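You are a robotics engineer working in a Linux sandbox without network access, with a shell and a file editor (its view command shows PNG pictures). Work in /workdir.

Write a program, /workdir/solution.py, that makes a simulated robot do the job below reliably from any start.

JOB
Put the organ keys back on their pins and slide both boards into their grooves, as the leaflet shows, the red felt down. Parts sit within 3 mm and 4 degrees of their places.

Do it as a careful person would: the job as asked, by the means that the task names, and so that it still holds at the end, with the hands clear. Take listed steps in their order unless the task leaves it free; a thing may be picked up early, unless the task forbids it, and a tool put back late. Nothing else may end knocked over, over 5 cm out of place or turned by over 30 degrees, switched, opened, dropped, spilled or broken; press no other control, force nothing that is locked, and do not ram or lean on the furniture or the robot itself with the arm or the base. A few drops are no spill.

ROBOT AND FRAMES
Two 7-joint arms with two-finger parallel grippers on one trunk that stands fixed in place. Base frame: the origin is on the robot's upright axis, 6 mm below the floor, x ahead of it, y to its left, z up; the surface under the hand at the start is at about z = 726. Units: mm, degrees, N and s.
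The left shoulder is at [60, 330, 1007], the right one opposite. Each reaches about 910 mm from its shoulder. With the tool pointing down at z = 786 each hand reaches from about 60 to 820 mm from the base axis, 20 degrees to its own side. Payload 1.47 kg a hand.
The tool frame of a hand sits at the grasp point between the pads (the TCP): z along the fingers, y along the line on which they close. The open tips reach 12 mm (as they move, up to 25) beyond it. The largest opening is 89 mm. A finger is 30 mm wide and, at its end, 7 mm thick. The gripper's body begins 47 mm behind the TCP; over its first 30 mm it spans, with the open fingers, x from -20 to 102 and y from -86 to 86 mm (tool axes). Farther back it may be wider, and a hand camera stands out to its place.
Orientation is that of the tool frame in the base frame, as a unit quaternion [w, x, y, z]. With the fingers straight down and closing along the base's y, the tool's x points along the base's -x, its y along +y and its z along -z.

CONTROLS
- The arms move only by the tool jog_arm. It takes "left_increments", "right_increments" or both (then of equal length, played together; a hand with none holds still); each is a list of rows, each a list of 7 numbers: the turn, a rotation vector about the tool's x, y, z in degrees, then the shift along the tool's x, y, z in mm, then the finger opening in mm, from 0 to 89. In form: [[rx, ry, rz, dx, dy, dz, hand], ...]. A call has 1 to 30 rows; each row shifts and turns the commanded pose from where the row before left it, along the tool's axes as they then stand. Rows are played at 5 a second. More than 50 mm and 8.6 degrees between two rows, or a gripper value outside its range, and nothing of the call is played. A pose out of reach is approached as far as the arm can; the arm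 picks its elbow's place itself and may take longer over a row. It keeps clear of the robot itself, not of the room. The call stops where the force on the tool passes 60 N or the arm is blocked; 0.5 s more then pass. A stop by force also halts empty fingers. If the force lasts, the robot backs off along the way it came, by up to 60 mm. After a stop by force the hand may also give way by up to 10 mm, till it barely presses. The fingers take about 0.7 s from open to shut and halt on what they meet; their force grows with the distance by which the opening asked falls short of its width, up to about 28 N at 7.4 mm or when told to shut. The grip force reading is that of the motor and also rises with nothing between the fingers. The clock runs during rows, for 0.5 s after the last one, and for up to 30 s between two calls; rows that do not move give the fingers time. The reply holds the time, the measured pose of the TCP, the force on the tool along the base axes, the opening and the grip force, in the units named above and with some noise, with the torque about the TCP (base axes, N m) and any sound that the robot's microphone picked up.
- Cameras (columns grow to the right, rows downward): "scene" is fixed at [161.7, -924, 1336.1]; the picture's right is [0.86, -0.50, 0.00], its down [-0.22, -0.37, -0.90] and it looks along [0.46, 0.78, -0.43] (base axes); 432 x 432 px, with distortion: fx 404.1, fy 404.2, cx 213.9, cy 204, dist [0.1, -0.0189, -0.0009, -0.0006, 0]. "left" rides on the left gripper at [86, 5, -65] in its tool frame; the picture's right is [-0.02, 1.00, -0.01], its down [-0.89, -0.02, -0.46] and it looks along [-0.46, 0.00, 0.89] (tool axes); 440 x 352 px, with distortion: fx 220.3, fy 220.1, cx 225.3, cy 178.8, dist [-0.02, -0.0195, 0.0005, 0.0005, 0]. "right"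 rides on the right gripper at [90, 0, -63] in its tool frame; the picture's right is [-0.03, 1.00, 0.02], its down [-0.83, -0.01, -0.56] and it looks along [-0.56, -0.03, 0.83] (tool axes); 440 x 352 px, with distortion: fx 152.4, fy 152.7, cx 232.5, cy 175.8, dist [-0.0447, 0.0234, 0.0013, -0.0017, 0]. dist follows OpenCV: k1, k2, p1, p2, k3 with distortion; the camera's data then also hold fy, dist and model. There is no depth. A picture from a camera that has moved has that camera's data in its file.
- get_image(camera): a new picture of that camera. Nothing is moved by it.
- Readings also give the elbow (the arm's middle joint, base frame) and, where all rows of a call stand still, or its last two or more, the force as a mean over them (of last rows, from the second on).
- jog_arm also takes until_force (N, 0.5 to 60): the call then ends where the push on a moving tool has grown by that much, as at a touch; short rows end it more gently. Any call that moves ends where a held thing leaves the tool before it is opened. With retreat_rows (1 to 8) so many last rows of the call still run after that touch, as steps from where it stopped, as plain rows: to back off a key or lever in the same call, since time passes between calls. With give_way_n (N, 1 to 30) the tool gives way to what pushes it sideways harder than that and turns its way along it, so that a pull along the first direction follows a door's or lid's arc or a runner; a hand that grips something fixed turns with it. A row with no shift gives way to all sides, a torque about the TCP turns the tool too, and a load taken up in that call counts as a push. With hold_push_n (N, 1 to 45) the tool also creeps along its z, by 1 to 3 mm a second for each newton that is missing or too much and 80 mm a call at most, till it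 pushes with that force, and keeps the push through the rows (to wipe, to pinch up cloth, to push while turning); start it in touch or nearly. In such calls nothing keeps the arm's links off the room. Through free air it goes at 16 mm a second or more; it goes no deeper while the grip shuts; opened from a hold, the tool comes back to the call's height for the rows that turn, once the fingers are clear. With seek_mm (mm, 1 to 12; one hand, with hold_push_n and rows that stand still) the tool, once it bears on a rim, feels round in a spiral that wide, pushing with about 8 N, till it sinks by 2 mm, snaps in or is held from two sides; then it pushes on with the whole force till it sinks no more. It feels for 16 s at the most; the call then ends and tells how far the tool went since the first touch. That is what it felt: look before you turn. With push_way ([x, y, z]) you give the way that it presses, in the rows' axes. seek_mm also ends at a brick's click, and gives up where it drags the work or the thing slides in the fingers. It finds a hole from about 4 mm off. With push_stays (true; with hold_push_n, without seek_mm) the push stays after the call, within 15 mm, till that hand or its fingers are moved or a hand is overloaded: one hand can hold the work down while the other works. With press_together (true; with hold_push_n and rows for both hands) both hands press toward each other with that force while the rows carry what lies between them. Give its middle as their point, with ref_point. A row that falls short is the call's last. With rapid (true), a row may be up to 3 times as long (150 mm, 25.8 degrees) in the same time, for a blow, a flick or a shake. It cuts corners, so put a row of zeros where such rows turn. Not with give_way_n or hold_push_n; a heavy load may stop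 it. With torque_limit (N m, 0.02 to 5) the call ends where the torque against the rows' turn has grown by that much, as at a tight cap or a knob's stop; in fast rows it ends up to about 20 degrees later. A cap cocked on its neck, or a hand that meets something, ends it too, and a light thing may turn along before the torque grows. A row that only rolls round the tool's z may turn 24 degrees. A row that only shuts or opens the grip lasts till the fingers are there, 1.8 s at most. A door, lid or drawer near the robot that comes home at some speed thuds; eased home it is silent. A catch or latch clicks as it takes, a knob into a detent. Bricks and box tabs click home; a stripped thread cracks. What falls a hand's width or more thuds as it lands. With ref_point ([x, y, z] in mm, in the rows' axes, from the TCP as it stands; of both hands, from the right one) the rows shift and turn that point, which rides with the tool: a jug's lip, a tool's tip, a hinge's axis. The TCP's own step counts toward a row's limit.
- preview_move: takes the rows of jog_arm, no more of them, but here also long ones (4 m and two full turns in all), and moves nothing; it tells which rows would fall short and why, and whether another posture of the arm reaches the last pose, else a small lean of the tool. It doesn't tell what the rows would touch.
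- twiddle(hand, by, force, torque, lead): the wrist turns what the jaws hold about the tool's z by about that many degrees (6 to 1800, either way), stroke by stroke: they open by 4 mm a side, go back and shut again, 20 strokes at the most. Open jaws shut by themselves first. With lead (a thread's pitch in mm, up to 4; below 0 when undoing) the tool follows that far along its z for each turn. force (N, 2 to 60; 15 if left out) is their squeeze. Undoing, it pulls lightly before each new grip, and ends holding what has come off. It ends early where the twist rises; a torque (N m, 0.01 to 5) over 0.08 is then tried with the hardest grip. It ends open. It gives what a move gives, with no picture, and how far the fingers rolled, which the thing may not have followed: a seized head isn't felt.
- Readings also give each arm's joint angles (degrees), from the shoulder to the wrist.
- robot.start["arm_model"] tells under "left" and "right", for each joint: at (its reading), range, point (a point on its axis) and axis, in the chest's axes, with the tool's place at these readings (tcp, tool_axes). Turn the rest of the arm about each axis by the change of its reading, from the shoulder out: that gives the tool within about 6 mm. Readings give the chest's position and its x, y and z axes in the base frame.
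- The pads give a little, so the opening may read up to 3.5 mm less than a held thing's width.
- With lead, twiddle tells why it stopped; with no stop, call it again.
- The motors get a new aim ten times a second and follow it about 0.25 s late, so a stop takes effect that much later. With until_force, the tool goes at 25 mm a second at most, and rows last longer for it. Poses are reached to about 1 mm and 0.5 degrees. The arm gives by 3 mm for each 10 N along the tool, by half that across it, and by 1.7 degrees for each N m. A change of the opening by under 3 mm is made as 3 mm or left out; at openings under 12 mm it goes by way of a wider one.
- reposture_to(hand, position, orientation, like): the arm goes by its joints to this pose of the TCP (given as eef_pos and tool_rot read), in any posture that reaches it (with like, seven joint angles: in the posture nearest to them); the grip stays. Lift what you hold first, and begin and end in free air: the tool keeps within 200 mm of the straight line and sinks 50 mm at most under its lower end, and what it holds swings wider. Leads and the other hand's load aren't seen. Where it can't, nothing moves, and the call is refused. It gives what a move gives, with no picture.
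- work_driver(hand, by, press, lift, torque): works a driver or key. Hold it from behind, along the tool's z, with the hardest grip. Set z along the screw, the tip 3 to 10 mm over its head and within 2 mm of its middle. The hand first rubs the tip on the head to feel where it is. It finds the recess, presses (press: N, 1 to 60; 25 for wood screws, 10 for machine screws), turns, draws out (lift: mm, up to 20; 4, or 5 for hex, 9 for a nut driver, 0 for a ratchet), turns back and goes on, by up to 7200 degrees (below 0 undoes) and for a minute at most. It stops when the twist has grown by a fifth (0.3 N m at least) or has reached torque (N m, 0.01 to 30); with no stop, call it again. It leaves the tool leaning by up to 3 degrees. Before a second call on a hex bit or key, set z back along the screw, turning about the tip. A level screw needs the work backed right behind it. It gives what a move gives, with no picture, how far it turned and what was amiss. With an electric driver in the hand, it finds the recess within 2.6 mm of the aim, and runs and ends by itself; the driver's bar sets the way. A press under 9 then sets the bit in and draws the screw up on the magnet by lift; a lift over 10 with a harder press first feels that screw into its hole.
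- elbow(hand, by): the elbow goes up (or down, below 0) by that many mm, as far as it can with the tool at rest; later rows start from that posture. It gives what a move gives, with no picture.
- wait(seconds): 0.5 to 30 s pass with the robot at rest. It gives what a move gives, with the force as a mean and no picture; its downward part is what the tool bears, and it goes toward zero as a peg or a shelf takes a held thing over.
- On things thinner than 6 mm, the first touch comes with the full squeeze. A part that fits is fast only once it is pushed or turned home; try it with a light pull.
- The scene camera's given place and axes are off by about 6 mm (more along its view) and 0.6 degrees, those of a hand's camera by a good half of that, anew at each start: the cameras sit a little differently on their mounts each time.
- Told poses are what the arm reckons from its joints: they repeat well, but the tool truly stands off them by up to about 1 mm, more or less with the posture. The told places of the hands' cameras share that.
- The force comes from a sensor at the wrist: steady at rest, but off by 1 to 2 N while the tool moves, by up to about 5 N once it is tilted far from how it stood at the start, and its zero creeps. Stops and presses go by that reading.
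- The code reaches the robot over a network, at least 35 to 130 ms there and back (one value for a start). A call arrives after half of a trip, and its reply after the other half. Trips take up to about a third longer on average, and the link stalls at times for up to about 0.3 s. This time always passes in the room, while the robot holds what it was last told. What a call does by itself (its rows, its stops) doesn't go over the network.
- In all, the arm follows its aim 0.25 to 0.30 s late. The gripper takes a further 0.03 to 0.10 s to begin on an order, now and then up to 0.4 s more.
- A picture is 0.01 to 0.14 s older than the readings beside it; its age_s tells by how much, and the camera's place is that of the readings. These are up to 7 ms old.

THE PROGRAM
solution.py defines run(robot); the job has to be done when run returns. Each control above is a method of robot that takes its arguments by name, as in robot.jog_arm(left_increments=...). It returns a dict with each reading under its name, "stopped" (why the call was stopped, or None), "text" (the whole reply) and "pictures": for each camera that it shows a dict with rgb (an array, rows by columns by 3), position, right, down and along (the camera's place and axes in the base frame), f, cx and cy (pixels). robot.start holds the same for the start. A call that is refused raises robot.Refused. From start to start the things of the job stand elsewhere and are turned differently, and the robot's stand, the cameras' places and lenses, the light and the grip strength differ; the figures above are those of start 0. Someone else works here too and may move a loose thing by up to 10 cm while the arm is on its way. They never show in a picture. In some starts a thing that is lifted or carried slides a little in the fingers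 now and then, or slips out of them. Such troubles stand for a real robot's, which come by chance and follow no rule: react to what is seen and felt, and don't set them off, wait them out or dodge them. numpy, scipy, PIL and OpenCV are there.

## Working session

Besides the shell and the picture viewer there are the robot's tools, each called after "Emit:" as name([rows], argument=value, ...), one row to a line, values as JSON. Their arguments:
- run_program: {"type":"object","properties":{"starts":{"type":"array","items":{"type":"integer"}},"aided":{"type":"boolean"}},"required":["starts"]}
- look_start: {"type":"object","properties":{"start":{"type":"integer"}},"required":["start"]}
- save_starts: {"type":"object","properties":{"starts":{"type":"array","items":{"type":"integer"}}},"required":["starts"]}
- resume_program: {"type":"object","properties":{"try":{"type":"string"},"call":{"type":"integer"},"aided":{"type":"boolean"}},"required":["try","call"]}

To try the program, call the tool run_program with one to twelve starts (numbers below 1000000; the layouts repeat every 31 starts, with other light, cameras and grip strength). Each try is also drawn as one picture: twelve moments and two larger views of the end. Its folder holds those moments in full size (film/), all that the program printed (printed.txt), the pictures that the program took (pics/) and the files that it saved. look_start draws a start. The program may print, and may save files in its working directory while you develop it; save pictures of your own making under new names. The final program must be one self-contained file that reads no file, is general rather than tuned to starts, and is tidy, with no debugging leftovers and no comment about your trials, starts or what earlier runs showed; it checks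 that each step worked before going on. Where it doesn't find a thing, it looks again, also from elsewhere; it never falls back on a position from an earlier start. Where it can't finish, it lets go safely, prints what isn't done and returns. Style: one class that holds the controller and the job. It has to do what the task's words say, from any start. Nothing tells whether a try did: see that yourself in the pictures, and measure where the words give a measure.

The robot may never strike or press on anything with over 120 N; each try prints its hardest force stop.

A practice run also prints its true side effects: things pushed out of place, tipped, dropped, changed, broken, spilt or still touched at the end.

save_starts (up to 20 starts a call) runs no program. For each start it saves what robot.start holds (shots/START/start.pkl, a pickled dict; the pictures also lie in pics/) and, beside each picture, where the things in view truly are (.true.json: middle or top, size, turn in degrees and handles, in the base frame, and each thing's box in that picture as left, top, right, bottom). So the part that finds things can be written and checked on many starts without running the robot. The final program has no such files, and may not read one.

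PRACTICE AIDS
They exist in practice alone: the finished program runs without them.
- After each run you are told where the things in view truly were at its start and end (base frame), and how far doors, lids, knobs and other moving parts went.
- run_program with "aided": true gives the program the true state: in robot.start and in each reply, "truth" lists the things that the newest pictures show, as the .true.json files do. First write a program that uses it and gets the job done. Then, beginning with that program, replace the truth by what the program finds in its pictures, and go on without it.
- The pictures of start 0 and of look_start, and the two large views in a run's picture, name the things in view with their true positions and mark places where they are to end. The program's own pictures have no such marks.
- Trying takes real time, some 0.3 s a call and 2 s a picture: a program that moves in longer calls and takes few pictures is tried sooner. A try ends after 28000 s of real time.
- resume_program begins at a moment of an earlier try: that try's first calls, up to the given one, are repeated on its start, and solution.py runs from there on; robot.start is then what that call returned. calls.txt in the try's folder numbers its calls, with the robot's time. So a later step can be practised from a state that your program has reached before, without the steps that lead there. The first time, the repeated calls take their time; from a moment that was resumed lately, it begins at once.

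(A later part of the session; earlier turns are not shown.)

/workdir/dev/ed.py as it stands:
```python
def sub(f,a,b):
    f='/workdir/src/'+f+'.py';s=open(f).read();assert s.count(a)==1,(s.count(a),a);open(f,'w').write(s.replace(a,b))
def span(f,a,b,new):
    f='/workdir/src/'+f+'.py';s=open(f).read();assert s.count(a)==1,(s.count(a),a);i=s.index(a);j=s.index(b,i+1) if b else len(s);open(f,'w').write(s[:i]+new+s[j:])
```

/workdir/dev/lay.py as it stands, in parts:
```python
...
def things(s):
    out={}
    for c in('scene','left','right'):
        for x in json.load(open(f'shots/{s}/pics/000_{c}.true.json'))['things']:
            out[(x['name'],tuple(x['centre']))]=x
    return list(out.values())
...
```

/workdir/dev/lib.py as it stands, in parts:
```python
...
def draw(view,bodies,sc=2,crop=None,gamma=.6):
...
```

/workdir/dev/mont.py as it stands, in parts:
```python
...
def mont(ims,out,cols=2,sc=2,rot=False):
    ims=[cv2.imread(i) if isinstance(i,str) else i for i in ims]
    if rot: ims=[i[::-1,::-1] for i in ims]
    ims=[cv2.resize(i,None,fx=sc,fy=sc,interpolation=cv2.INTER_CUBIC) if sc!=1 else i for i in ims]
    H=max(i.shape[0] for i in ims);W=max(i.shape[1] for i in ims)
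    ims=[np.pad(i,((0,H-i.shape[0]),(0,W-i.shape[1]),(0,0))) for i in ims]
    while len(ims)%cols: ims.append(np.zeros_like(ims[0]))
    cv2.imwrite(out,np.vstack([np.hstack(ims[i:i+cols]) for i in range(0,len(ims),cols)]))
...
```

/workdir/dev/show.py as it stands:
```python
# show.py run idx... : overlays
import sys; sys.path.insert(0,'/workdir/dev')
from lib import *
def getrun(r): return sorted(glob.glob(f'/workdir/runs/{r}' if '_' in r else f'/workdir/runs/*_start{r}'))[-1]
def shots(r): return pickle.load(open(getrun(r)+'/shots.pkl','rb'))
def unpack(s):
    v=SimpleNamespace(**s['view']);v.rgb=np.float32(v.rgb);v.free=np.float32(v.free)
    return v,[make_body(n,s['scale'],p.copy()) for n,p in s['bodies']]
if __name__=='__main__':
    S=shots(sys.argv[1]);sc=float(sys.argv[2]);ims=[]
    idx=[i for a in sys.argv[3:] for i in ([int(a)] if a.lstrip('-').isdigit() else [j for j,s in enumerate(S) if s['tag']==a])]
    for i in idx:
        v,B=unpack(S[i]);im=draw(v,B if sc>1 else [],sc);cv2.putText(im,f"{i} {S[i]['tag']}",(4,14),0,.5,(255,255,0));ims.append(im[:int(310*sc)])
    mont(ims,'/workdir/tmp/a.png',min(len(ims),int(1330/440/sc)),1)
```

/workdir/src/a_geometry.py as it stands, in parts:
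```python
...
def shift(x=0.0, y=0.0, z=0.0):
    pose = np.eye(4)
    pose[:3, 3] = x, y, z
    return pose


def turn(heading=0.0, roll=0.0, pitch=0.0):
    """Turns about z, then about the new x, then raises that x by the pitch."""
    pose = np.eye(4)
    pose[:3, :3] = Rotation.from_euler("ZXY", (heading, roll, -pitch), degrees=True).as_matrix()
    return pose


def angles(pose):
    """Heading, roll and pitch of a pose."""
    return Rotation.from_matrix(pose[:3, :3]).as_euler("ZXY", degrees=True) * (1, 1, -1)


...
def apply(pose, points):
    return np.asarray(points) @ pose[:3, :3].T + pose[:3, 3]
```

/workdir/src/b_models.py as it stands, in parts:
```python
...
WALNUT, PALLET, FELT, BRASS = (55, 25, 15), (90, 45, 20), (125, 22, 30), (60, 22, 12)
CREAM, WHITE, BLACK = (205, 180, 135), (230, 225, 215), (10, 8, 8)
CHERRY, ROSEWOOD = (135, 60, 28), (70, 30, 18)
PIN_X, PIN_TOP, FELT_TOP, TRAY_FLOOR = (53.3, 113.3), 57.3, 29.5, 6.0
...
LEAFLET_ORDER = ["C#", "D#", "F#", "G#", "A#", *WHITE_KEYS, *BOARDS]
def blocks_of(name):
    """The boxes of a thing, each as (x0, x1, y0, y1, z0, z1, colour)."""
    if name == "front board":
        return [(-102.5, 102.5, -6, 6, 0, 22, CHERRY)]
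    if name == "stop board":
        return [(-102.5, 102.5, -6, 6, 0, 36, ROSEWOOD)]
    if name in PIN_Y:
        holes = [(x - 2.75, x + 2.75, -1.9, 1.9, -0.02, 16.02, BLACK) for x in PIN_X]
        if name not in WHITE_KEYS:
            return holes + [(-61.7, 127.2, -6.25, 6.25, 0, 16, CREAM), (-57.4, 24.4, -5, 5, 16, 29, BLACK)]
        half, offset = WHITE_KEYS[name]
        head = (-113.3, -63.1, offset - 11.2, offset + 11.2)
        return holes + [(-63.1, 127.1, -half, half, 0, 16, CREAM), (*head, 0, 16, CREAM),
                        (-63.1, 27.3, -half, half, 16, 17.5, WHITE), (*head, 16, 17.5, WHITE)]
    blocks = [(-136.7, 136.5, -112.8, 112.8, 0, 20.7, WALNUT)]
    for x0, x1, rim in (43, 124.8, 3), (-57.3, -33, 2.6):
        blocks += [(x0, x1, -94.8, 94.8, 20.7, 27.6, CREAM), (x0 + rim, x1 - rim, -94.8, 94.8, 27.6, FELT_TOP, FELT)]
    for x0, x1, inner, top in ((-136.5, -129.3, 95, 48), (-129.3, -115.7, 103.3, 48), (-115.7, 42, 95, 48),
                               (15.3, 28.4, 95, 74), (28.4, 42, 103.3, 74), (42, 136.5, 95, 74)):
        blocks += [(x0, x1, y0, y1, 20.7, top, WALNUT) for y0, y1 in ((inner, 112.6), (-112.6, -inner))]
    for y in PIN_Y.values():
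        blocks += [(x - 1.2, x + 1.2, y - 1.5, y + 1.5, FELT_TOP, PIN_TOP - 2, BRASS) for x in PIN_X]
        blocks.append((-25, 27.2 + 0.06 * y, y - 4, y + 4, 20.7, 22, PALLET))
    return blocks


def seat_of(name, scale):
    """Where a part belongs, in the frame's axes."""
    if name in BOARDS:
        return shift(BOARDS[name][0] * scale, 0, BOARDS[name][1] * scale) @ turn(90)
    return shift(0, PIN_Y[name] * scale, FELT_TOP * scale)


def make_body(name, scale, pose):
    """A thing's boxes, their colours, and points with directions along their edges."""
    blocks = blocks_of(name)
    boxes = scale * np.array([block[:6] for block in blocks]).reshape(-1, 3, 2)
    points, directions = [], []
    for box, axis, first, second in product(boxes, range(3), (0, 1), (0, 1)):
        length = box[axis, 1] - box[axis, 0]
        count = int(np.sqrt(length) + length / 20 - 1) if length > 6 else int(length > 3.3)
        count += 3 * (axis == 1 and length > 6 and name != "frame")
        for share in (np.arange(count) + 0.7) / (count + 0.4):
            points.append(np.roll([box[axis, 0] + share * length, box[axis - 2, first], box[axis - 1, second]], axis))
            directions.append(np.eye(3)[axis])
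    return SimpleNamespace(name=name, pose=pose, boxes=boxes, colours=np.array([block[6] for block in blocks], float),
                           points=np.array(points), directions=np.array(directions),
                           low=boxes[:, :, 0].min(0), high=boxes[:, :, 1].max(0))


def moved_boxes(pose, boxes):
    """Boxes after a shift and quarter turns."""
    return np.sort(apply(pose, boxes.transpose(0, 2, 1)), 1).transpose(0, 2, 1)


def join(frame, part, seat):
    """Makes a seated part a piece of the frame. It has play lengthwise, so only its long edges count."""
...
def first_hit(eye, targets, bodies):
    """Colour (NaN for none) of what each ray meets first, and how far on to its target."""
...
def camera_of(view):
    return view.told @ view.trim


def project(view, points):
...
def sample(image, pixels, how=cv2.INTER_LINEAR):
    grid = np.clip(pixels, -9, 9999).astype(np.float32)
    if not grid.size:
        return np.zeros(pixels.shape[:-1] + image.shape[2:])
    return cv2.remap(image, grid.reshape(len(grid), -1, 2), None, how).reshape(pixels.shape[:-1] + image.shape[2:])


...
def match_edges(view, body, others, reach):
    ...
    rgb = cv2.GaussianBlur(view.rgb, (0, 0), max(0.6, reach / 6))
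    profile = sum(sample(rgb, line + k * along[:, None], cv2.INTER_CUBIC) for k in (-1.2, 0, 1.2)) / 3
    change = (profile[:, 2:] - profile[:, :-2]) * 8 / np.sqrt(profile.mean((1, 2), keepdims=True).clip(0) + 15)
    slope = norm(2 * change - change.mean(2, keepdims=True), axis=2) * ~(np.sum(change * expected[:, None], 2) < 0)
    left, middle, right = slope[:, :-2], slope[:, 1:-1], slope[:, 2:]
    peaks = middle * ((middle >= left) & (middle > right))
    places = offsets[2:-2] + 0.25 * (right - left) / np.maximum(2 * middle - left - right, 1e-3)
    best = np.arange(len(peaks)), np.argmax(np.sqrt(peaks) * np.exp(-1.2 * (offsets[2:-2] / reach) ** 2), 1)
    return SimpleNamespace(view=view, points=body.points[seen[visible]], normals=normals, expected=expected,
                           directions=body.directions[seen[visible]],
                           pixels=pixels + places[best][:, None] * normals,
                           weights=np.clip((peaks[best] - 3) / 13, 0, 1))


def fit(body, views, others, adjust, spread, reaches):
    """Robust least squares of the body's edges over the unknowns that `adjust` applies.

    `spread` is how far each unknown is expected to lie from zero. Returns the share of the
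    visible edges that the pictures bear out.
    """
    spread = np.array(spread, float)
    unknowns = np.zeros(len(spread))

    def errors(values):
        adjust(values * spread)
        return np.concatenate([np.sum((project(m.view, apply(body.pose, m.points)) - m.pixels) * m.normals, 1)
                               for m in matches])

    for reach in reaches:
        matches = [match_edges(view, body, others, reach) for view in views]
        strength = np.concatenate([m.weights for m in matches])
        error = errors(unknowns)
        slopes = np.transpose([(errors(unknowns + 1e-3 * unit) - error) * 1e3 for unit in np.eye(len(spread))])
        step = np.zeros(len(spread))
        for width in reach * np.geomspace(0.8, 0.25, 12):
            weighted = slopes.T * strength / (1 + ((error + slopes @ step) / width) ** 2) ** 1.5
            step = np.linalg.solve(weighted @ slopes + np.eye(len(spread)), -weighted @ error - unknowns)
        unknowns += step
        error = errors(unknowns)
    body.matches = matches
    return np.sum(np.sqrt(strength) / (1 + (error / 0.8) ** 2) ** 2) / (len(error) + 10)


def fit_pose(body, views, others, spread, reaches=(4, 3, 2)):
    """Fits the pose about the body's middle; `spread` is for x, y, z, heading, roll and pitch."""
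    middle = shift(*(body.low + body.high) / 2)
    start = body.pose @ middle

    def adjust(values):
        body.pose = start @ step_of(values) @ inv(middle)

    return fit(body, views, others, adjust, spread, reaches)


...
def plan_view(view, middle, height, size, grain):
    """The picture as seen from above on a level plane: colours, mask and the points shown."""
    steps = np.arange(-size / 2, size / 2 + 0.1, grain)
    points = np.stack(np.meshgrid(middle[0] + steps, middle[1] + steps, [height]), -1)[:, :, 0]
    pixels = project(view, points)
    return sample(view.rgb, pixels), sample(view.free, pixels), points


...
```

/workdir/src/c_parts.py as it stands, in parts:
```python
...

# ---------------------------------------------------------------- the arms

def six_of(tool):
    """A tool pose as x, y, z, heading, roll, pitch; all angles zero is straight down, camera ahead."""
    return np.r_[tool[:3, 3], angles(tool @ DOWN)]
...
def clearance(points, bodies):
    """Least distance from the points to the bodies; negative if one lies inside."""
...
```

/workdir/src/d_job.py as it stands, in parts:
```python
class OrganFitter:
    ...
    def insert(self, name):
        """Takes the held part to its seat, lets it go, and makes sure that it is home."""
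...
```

View /workdir/runs/016_start4/film.png

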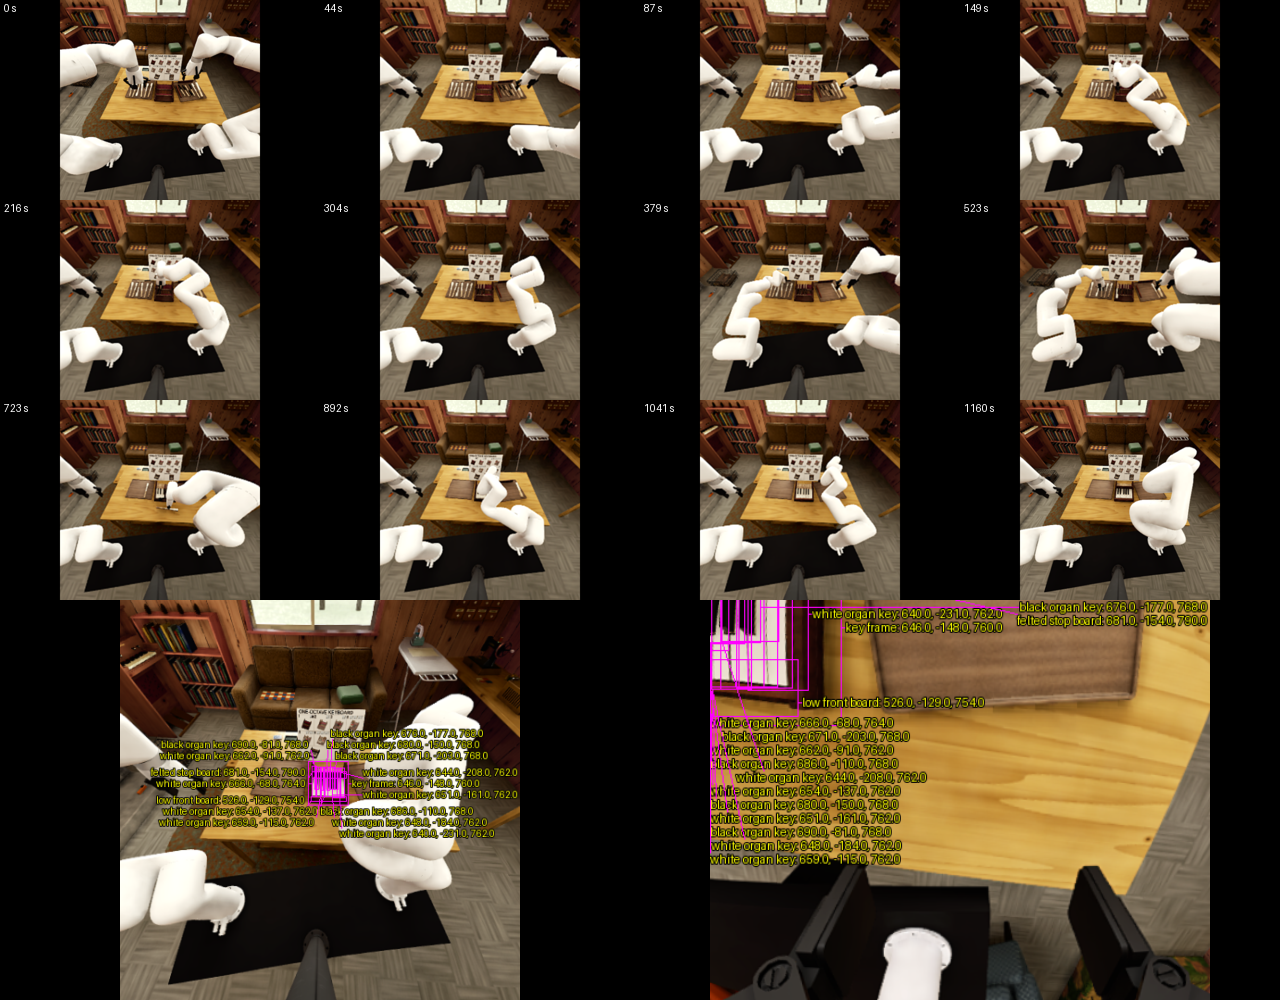

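```bash
cd /workdir && grep -a 'held fit' runs/01[126]_start*/log.txt | python3 -c "
import sys,re
n=0
for l in sys.stdin:
    n+=1
    v=[float(x) for x in re.findall(r'-?\d+\.?\d*(?:e[-+]\d+)?',l.split('held fit')[1])]
    if len(v)==8 and (max(map(abs,v[2:5]))>1.0 or abs(v[7])>.6): print(l[5:130].strip())
    elif len(v)==7 and (max(map(abs,v[1:4]))>1.0 or abs(v[6])>.6): print(l[5:130].strip())
print(n)"; grep -a -e TROUBLE -e 'left the tool' -e slid runs/01[0126]_start*/log.txt | sed -e 's/ mv .* q \[[^]]*\]//' | cut -c1-220; W=190 ./L 4 583 600 a
```

```text
011_start0/log.txt:199 held fit 0.39 [-0.31 -0.1 0.59] [0.15 0. -0.61]
011_start4/log.txt:187 held fit 0.53 [-0.47 0.08 -0.56] [-0.04 0. 0.63]
011_start4/log.txt:219 held fit 0.48 [-3.13 0.16 0.67] [-0.24 0.02 0.41]
012_start0/log.txt:75 held fit 0.63 0.62 [0.67 -0.02 -0.45] [-0.02 -0. 0.64]
012_start0/log.txt:134 held fit 0.61 0.56 [-0.1 -0.07 -1.06] [0.01 0. 0.46]
012_start0/log.txt:163 held fit 0.6 0.55 [0.36 -0.04 -1.23] [-0.07 0. 0.45]
012_start0/log.txt:309 held fit 0.63 0.46 [0.77 0.04 1.93] [-0.15 0.01 4.29]
012_start0/log.txt:315 held fit 0.69 0.52 [1.61 -0.06 1.07] [0.19 0. 3.3 ]
012_start0/log.txt:323 held fit 0.54 0.27 [-1.27 -0.12 1.12] [0.25 -0.01 2.99]
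012_start2/log.txt:97 held fit 0.62 0.58 [0.13 0.11 -1.1 ] [-0.04 -0. 0.82]
012_start2/log.txt:157 held fit 0.61 0.57 [-0.23 0.11 -1.04] [-0.08 0. 0.5 ]
016_start2/log.txt:103 held fit 0.64 0.33 [-0.61 0.12 -1.75] [0.03 0. -2.68]
016_start2/log.txt:248 held fit 0.6 0.52 [-0.65 0.31 -1.52] [0.14 -0.02 0.05]
016_start2/log.txt:348 held fit 0.57 0.56 [-1.14 0.06 -0.03] [-0.17 -0.01 -2.44]
016_start4/log.txt:65 held fit 0.56 0.55 [-1.83 0.5 -0.71] [-0.13 -0.02 0.12]
016_start4/log.txt:101 held fit 0.56 0.51 [-0.22 0.36 -1.43] [-0.13 -0.01 0.25]
016_start4/log.txt:137 held fit 0.53 0.49 [-1.78 0.03 -2.3 ] [0.01 -0.01 -0.75]
016_start4/log.txt:175 held fit 0.53 0.44 [-0.74 0.23 -1.5 ] [-0.05 -0.02 0.59]
016_start4/log.txt:213 held fit 0.51 0.44 [-0.67 0.41 -1.47] [-0.13 -0.02 0.53]
016_start4/log.txt:426 held fit 0.46 0.45 [-2.24 0.11 -0.15] [-0.15 -0.02 -3.91]
016_start4/log.txt:579 held fit 0.53 0.53 [1.01 0.23 0. ] [-0.12 -0.03 -0.02]
016_start4/log.txt:581 held fit 0.45 0.44 [3.65 -0. -0.7 ] [-0.12 0. -0.95]
016_start5/log.txt:114 held fit 0.53 0.52 [-0.27 0.11 -1.11] [-0.27 -0.01 0.17]
016_start5/log.txt:193 held fit 0.5 0.48 [-0.14 0.62 -1.23] [-0.26 -0.03 0.17]
016_start5/log.txt:228 held fit 0.51 0.48 [-0.09 0.48 -1.1 ] [-0.07 -0.01 0.04]
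016_start5/log.txt:251 held fit 0.59 0.49 [-0.44 0.38 -1.46] [0.22 -0.02 -1. ]
016_start5/log.txt:273 held fit 0.45 0.43 [-0.21 0.16 -0.71] [0.07 -0. -0.87]
016_start5/log.txt:348 held fit 0.49 0.48 [-1.6 -0.02 0.14] [-0.07 -0. -2.76]
016_start5/log.txt:420 held fit 0.41 0.37 [-1.36 0.14 -0.18] [-0.04 -0.01 -3.48]
126
runs/011_start1/log.txt:82 stopped in row 18 (right hand): the held thing left the tool; the commanded pose is now the measured one
runs/011_start2/log.txt:260 stopped in row 4 (left hand): the held thing left the tool; the commanded pose is now the measured one
runs/012_start0/log.txt:249 TROUBLE C it does not sit right
runs/012_start0/log.txt:326 TROUBLE C it would not go in
runs/012_start0/log.txt:349 TROUBLE C no such part was seen within reach
runs/012_start2/log.txt:242 TROUBLE C it does not sit right
runs/012_start2/log.txt:244 stopped in row 2 (left hand): the held thing left the tool; the commanded pose is now the measured one
runs/012_start2/log.txt:244 Traceback (most recent call last): File "solution.py", line 852, in run self.insert(name) if plan.final else self.set_down() ~~~~~~~~~~~^^^^^^ File "solution.py", line 806, in insert raise Run
runs/012_start4/log.txt:199 TROUBLE A# it does not sit right
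runs/012_start4/log.txt:224 TROUBLE A# the part is no longer where it was
runs/012_start4/log.txt:253 TROUBLE A# the fingers met something beside the part
runs/012_start4/log.txt:279 TROUBLE A# the part is no longer where it was
runs/016_start2/log.txt:298 TROUBLE E the part is no longer where it was
runs/016_start2/log.txt:458 stopped in row 12 (left hand): the held thing left the tool; the commanded pose is now the measured one
runs/016_start2/log.txt:458 TROUBLE B the part slipped out of the fingers
runs/016_start2/log.txt:492 TROUBLE B no such part was seen within reach
runs/016_start5/log.txt:507 TROUBLE C' the arm fell short of its aim
583 mv r [679.75 -159.99 846.96 81.26 0.02 -1.04] err [0.25 -0.41 -0.16 -0.02 0.04 -0.26] w 11.8 F [0.5, 0.4, -0.8] [-0.05, 0.07, -0.01]
583 feel 0 False [97.05 -0.3 -4.62 -107.42 -0.23 4.31]
584 mv r [680.92 -152.58 846.96 81.26 0.02 -1.04] err [0.18 -0.22 0.04 -0.02 -0.04 -0.17] w 11.8 F [0.4, 0.1, -0.8] [0.0, 0.07, 0.0]
584 along 2.96
585 mv r [680.72 -153.84 846.44 81.26 0.02 -0.76] err [-0.12 -0.46 -0.14 -0.02 0 0.03] w 11.8 F [0.5, 0.3, -0.8] [-0.03, 0.09, 0.0]
586 mv r [680.61 -154.56 840.88 81.26 0.02 0.08] err [-0.01 0.26 0.22 -0.02 0.01 0.25] w 11.8 F [0.7, 0.9, -0.9] [-0.01, 0.08, 0.0] TOUCH
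586 feel 0 True [105.37 0.01 -7.31 -99.27 0.09 -4.2 ]
587 mv r [680.21 -153.76 846.44 80.98 0.02 -0.76] err [0.29 -0.34 0.16 0.26 0 0.03] w 11.8 F [0.7, 0.4, -0.7] [-0.04, 0.12, 0.0]
588 mv r [680.21 -153.76 846.44 80.98 0.02 -0.76] err [-0.61 0.36 0.46 -0.31 0 0.03] w 11.8 F [0.4, 0.3, -0.9] [-0.03, 0.07, 0.0]
589 mv r [680.21 -153.76 846.44 80.98 0.02 -0.76] err [0.39 -0.64 0.36 -0.23 0 0.03] w 11.8 F [0.4, 0.4, -0.7] [-0.04, 0.06, 0.0]
590 mv r [680.21 -153.76 846.44 80.98 0.02 -0.76] err [0.29 0.06 0.16 0.26 0 0.03] w 11.8 F [0.5, 0.3, -0.8] [-0.02, 0.08, 0.0]
591 mv r [680.21 -153.76 846.44 80.98 0.02 -0.76] err [-0.51 0.16 -0.14 0.26 0 0.03] w 11.8 F [0.5, 0.5, -0.9] [-0.06, 0.08, 0.0]
592 mv r [680.21 -153.76 846.44 80.98 0.02 -0.76] err [-0.61 -0.74 -0.44 -0.31 0 0.03] w 11.8 F [0.7, 0.4, -0.7] [-0.05, 0.12, 0.0]
593 mv r [680.21 -153.76 846.44 80.98 0.02 -0.76] err [0.39 0.16 0.36 -0.31 0 0.03] w 11.8 F [0.5, 0.3, -0.8] [-0.03, 0.09, 0.0]
594 mv r [680.21 -153.76 846.44 80.98 0.02 -0.76] err [0.49 0.26 0.16 0.26 -0.04 -0.45] w 11.8 F [0.4, 0.3, -0.8] [-0.03, 0.07, 0.0]
595 mv r [680.21 -153.76 846.44 80.98 0.02 -0.76] err [-0.41 0.36 0.06 0.26 0 0.03] w 11.8 F [0.5, 0.4, -0.8] [-0.06, 0.07, 0.0]
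596 mv r [680.21 -153.76 846.44 80.98 0.02 -0.76] err [-0.31 0.26 0.06 0.26 0 0.03] w 11.8 F [0.5, 0.4, -0.8] [-0.06, 0.08, 0.0]
597 mv r [680.09 -154.48 840.88 80.98 0.02 0.08] err [0.41 0.08 2.52 -0.23 0.13 -0.25] w 11.8 F [0.5, 0.7, -0.5] [-0.05, 0.09, -0.01] TOUCH
597 feel 1 True [104.59 -0.64 -5.94 -100.01 1.16 -1.04]
598 mv r [681.23 -153.92 846.44 81.54 0.02 -0.76] err [-0.43 -0.68 -0.54 -0.14 0.08 -0.06] w 11.8 F [0.4, 0.3, -0.8] [-0.04, 0.07, -0.01]
599 mv r [681.23 -153.92 846.44 81.54 0.02 -0.76] err [-0.43 -0.28 -0.24 -0.14 0.08 -0.06] w 11.8 F [0.4, 0.3, -1.0] [-0.05, 0.07, -0.01]
600 mv r [681.23 -153.92 846.44 81.54 0.02 -0.76] err [-0.23 0.72 0.76 -0.14 -0.01 -0.13] w 11.8 F [0.3, 0.2, -1.0] [-0.03, 0.06, -0.01]
```

```bash
cd /workdir && cp -r src tmp/src_016 && cat > tmp/ed1.py <<'EOF'
import sys; sys.path.insert(0,'dev')
from ed import *
# ---- models
sub('b_models','CHERRY, ROSEWOOD = (135, 60, 28), (70, 30, 18)','CHERRY, ROSEWOOD, GOLD = (135, 60, 28), (70, 30, 18), (190, 150, 60)')
sub('b_models','''        return [(-102.5, 102.5, -6, 6, 0, 36, ROSEWOOD)]
''','''        return [(-102.5, 102.5, -6, 6, 0, 36, ROSEWOOD), (-81, 81, -6.2, 6.2, 22.5, 24.7, GOLD),
                (-94, 94, -6.2, 6.2, -0.2, 4.7, FELT)]
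''')
sub('b_models','''def make_body(name, scale, pose):
    """A thing's boxes, their colours, and points with directions along their edges."""
    blocks = blocks_of(name)
    boxes = scale * np.array([block[:6] for block in blocks]).reshape(-1, 3, 2)
''','''def make_body(name, scale, pose, tipped=0):
    """A thing's boxes, their colours, and points with directions along their edges.

    `tipped` is how far it has rolled over about its length, a multiple of 90 degrees. The pose's z stays upward.
    """
    blocks = blocks_of(name)
    boxes = moved_boxes(turn(roll=tipped), scale * np.array([block[:6] for block in blocks]).reshape(-1, 3, 2))
''')
sub('b_models','''    return SimpleNamespace(name=name, pose=pose, boxes=boxes, colours=np.array([block[6] for block in blocks], float),
                           points=np.array(points), directions=np.array(directions),
                           low=boxes[:, :, 0].min(0), high=boxes[:, :, 1].max(0))
''','''    return SimpleNamespace(name=name, pose=pose, tipped=tipped, state="untouched", boxes=boxes,
                           colours=np.array([block[6] for block in blocks], float),
                           points=np.array(points), directions=np.array(directions),
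                           low=boxes[:, :, 0].min(0), high=boxes[:, :, 1].max(0))


def middle_of(body):
    return (body.low + body.high) / 2


def tips_of(name):
    """The ways in which a part can lie. The front board's top is like its underside."""
    return (0, 90) if name == "front board" else (0, 90, 180, 270)
''')
sub('b_models','middle = shift(*(body.low + body.high) / 2)','middle = shift(*middle_of(body))')
sub('b_models','''normals=normals, expected=expected,
                           directions=body.directions[seen[visible]],
''','''normals=normals,
''')
sub('b_models','    body.matches = matches\n','')
# ---- finder
sub('c_parts','''

# ---------------------------------------------------------------- the arms
''','''

def edge_field(view):
    """The picture's edges, weak or strong, as unit vectors of twice their direction."""
    rgb = cv2.GaussianBlur(np.sqrt(view.rgb + 10), (0, 0), 0.9)
    field = -np.sum((cv2.Sobel(rgb, -1, 1, 0) + 1j * cv2.Sobel(rgb, -1, 0, 1)) ** 2, 2)
    field *= view.free / (cv2.dilate(np.abs(field), np.ones((3, 3))) + 6)
    return np.float32(np.dstack([field.real, field.imag, view.free]))


def edge_score(views, fields, points, directions):
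    """How well each set of points lies on picture edges that run its way."""
    total, count = 0, 0
    for view, field in zip(views, fields):
        pixels = project(view, points)
        way = (project(view, points + directions) - pixels) @ (1, 1j)
        cos, sin, free = np.moveaxis(sample(field, pixels), -1, 0)
        total = total + np.sum(((cos - 1j * sin) * way ** 2).real / (np.abs(way) ** 2 + 1e-6), -1)
        count = count + free.sum(-1)
    return total / (count + points.shape[-2])


def spot_lines(views, fields, table, known):
    """Straight edges above the table that belong to no known thing, as poses with x along them."""
    heights = np.array([(table + first, table + second) for first, second in product(np.arange(0, 110, 3), repeat=2)])
    found = []
    for view, channel in product(views, (0, 2)):
        eye = camera_of(view)[:3, 3]
        colours, free, points = plan_view(view, eye, table + 20, 560, 1)
        segments = cv2.createLineSegmentDetector().detect(np.uint8(15.9 * np.sqrt(colours[..., channel])))[0]
        for segment in [] if segments is None else segments.reshape(-1, 2, 2):
            length = norm(segment[1] - segment[0])
            if length < 35 or sample(free, segment).min() < 0.5:
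                continue
            rays = points[0, 0] + np.c_[segment, (0, 0)] - eye
            levels = heights[np.ptp(heights, axis=1) < min(0.5 * length, 45)]
            ends = eye + rays * ((levels - eye[2]) / rays[:, 2])[..., None]
            spans = ends[:, 1:] - ends[:, :1]
            lines = ends[:, :1] + np.linspace(0, 1, 10)[:, None] * spans
            scores = edge_score(views, fields, lines, spans / length)
            line = lines[scores.argmax()]
            if line[:, 2].mean() > table + 8 and max(clearance(line[[i]], known) for i in (1, 4, 8)) > 2.5:
                x, y, z = line[-1] - line[0]
                heading, pitch = np.degrees([np.arctan2(y, x), np.arctan2(z, np.hypot(x, y))])
                found.append((scores.max() * length ** 0.3, shift(*line.mean(0)) @ turn(heading, 0, pitch), line))
    best = []
    for _, pose, line in sorted(found, key=lambda match: -match[0]):
        if len(best) < 40 and all(np.abs(apply(inv(other), line)[:, 1:]).max() > 2.5 for other in best):
            best.append(pose)
    return best


def spot_part(name, scale, views, table, known):
    """Guesses at a part that may lie anyhow: each of its long upper edges is slid along each line seen."""
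    fields = [edge_field(view) for view in views]
    lines, found = spot_lines(views, fields, table, known), []
    for tipped in tips_of(name):
        body = make_body(name, scale, np.eye(4), tipped)
        inward = 0.1 * np.sign(middle_of(body) - body.points) * (1, 1, 0)
        upper = first_hit(np.array([0, 0, 1e5]), body.points + inward, [body])[1] > 1 - 2e-5
        points, directions = body.points[upper], body.directions[upper]
        edges = {(y, box[2, 1]) for box in body.boxes.round() if np.ptp(box[0]) > 40 for y in box[1]}
        for line, way, edge in product(lines, (0, 180), edges):
            pose, offsets = line @ turn(way), np.array([(x, *edge) for x in np.arange(body.low[0] + 15, body.high[0] - 15, 3)])
            scores = edge_score(views, fields, apply(pose, points[::2] - offsets[:, None]), directions[::2] @ pose[:3, :3].T)
            found.append((scores.max(), pose @ shift(*-offsets[scores.argmax()]), body))
    guesses = []
    for _, pose, body in sorted(found, key=lambda match: -match[0]):
        if len(guesses) < 40 and has_room(apply(pose, body.points), table, known, 6):
            guesses.append(make_body(name, scale, pose, body.tipped))
    return guesses


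def has_room(points, table, known, slack):
    """Whether a thing with these points could lie there, on the table and the known things."""
    return min(points[:, 2].min() - table, clearance(points, known)) > -slack


# ---------------------------------------------------------------- the arms
''')
EOF
python3 tmp/ed1.py && cat > tmp/f1.py <<'EOF'
import sys; sys.path.insert(0,'/workdir/dev')
from show import *
S=[s for s in shots('016_start2') if 461<=s['call']<=467]
print([(s['call'],s['tag']) for s in S], S[0]['nfit'], [n for n,p in S[0]['bodies']])
V=[unpack(s)[0] for s in S];B=unpack(S[0])[1];k=S[0]['scale'];T=S[0]['table']
for n in LEAFLET_ORDER[:11]: join(B[0],make_body(n,k,np.eye(4)),seat_of(n,k))
t=time.time();G=spot_part('B',k,V,T,B);print(time.time()-t)
R=[]
for i,g in enumerate(G):
    s=fit_pose(g,V,B,(3,3,3,2,10,2),(5,3,2,2));R.append((s,i,g))
print(time.time()-t)
R.sort(key=lambda r:-r[0])
for s,i,g in R[:12]: print(round(s,2),i,g.tipped,apply(g.pose,middle_of(g)),angles(g.pose),has_room(apply(g.pose,g.points),T,B,3))
mont([draw(v,[R[0][2]],1.5) for v in V],'tmp/a.png',2,1)
EOF
python3 tmp/f1.py
```

```text
[(461, 'look'), (463, 'look'), (465, 'look'), (467, 'look')] 11 ['frame', "C'", 'front board', 'stop board']
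4.9128499031066895
9.540775060653687
0.74 39 0 [619.85  43.41 760.85] [6.06 0.07 0.04] False
0.7 3 180 [614.9   88.37 764.91] [ 5.57 -0.29  4.18] False
0.69 5 180 [614.94  88.48 764.74] [ 5.59 -0.03  4.21] False
0.68 26 180 [614.95  88.09 765.32] [ 5.75 -1.13  3.75] False
0.68 28 180 [614.99  88.12 765.29] [ 5.81 -0.99  3.67] False
0.64 16 0 [535.82 -45.2  775.1 ] [ 24.23 -12.74  21.59] True
0.64 11 0 [535.8 -45.2 775.1] [ 24.24 -12.69  21.59] True
0.64 25 0 [535.82 -45.21 775.13] [ 24.21 -12.76  21.6 ] True
0.64 37 0 [535.83 -45.19 775.12] [ 24.23 -12.71  21.58] True
0.64 20 0 [535.81 -45.18 775.08] [ 24.24 -12.7   21.59] True
0.63 7 0 [535.79 -45.21 775.13] [ 24.22 -12.72  21.62] True
0.63 10 0 [535.8 -45.2 775.1] [ 24.23 -12.68  21.61] True
```

View /workdir/tmp/a.png

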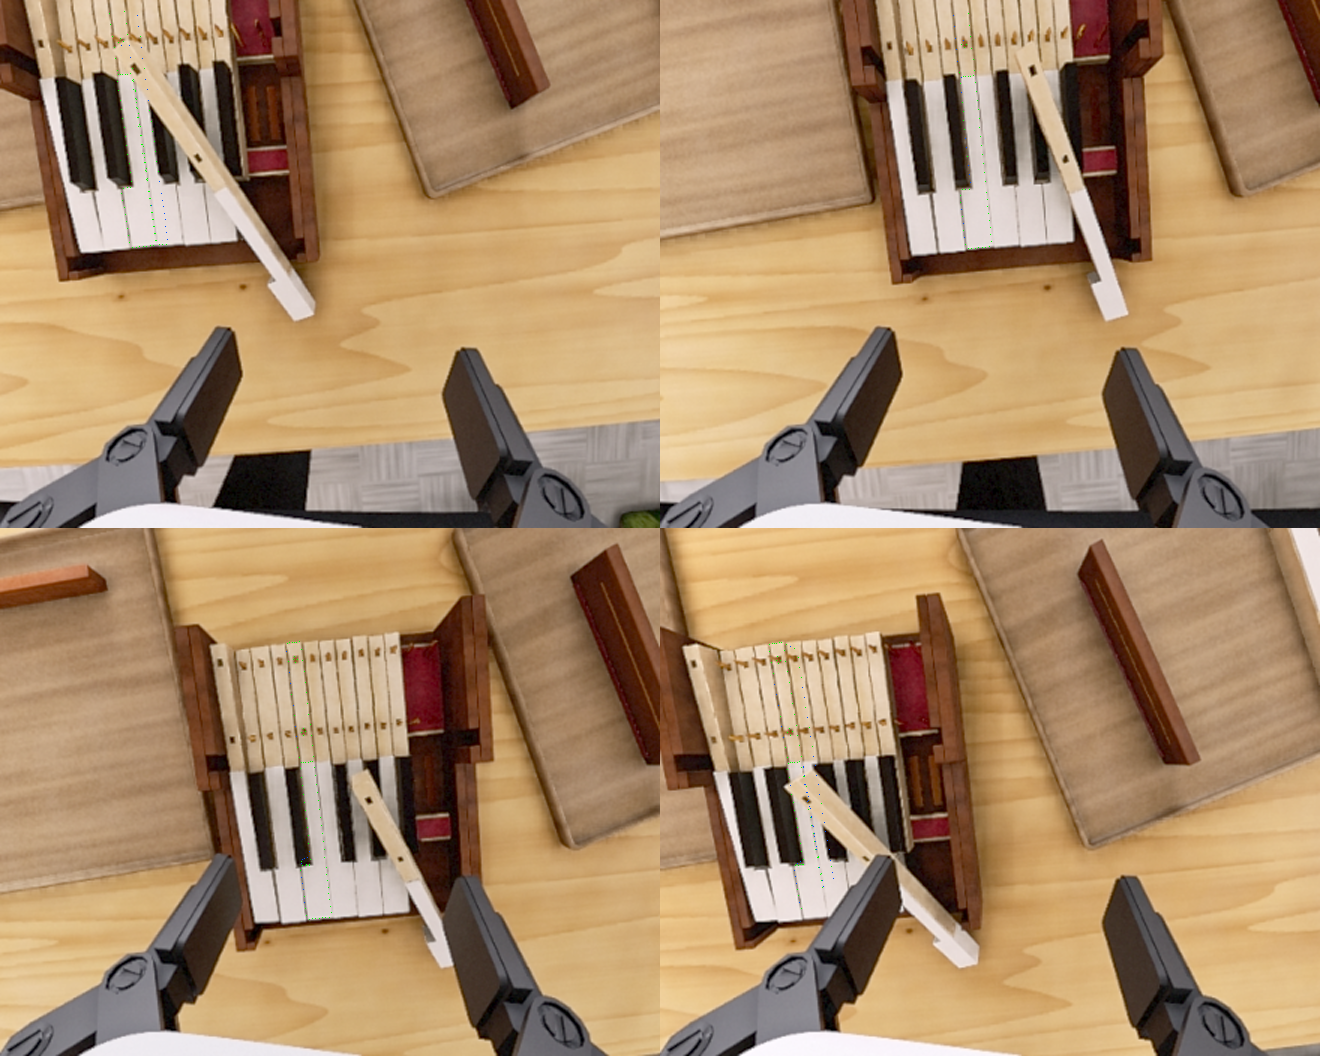

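```bash
cd /workdir && grep -n "def " src/c_parts.py src/d_job.py | cut -c1-110; diff -q src/d_job.py tmp/src_016/d_job.py; grep -a 'set down' runs/016*/log.txt | awk '{print $4}' | tr '\n' ' '
```

```text
src/c_parts.py:3:def spot_holes(view, height, scale):
src/c_parts.py:26:def spot_bars(views, height, length, known):
src/c_parts.py:61:def best_views(views, body, count):
src/c_parts.py:68:def edge_field(view):
src/c_parts.py:76:def edge_score(views, fields, points, directions):
src/c_parts.py:88:def spot_lines(views, fields, table, known):
src/c_parts.py:118:def spot_part(name, scale, views, table, known):
src/c_parts.py:139:def has_room(points, table, known, slack):
src/c_parts.py:146:def six_of(tool):
src/c_parts.py:151:def from_shoulder(hand, point):
src/c_parts.py:155:def spare_reach(hand, tool):
src/c_parts.py:161:def within_reach(hand, tool):
src/c_parts.py:170:def strain(hand, tool):
src/c_parts.py:179:def finger_points(opening):
src/c_parts.py:189:def clearance(points, bodies):
src/c_parts.py:200:def shape_of(name):
src/d_job.py:6:    def __init__(self, robot):
src/d_job.py:19:    def tool(self, hand=None):
src/d_job.py:25:    def width(self):
src/d_job.py:28:    def move(self, *way, opening=None, step=40, touch=None):
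src/d_job.py:60:    def raised(self, tool):
src/d_job.py:64:    def travel(self, goal, opening=None):
src/d_job.py:69:    def carry(self, goal):
src/d_job.py:81:    def settle(self, goal, points, tolerance):
src/d_job.py:88:    def lower(self, depth, touch, step):
src/d_job.py:92:    def rest_pose(self):
src/d_job.py:95:    def use(self, hand):
src/d_job.py:101:    def unwind(self):
src/d_job.py:111:    def picture(self):
src/d_job.py:115:    def look(self, x, y, height, heading=0.0, tilt=-5.0):
src/d_job.py:121:    def scene(self, without=None):
src/d_job.py:124:    def bench(self):
src/d_job.py:128:    def calibrate(self):
src/d_job.py:148:            def adjust(values):
src/d_job.py:161:    def follow_frame(self, view, others):
src/d_job.py:168:    def find_frame(self):
src/d_job.py:183:    def missing(self):
src/d_job.py:186:    def survey(self):
src/d_job.py:207:    def identify(self, names, views, sightings):
src/d_job.py:226:    def seat(self, name, hand):
src/d_job.py:230:    def thickness(self, name):
src/d_job.py:233:    def grasps(self, name):
src/d_job.py:238:        def grasp(x, top, depth, way, pitch, roll):
src/d_job.py:257:    def plan(self, name):
src/d_job.py:290:    def pick(self, plan):
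src/d_job.py:327:    def release(self):
src/d_job.py:335:    def set_down(self):
src/d_job.py:347:    def measure_grip(self, view):
src/d_job.py:360:    def take_aim(self, name, place):
src/d_job.py:378:    def follow_down(self, name, place):
src/d_job.py:387:    def thread_key(self, name):
src/d_job.py:402:    def thread_board(self, name):
src/d_job.py:406:        def place(along, first, second):
src/d_job.py:411:        def tool_for(*ends):
src/d_job.py:414:        def feel_in(above, inside):
src/d_job.py:433:    def insert(self, name):
src/d_job.py:444:    def check_seating(self, part):
src/d_job.py:466:    def press(self, part):
src/d_job.py:488:    def work(self):
src/d_job.py:508:    def run(self):
src/d_job.py:521:def run(robot):
-0.96 -0.9 -0.74 3.18 -0.7 5.36 0.09 2.56 -0.5 -1.68 -1.64 -0.69 3.07 -0.4 -0.25 -0.44 -0.65 -0.34 -0.18 0.85 -2.1 0.0 -0.76 -1.09 -0.65 -1.98 0.58 0.85 0.95 0.99 0.26 0.43 
```

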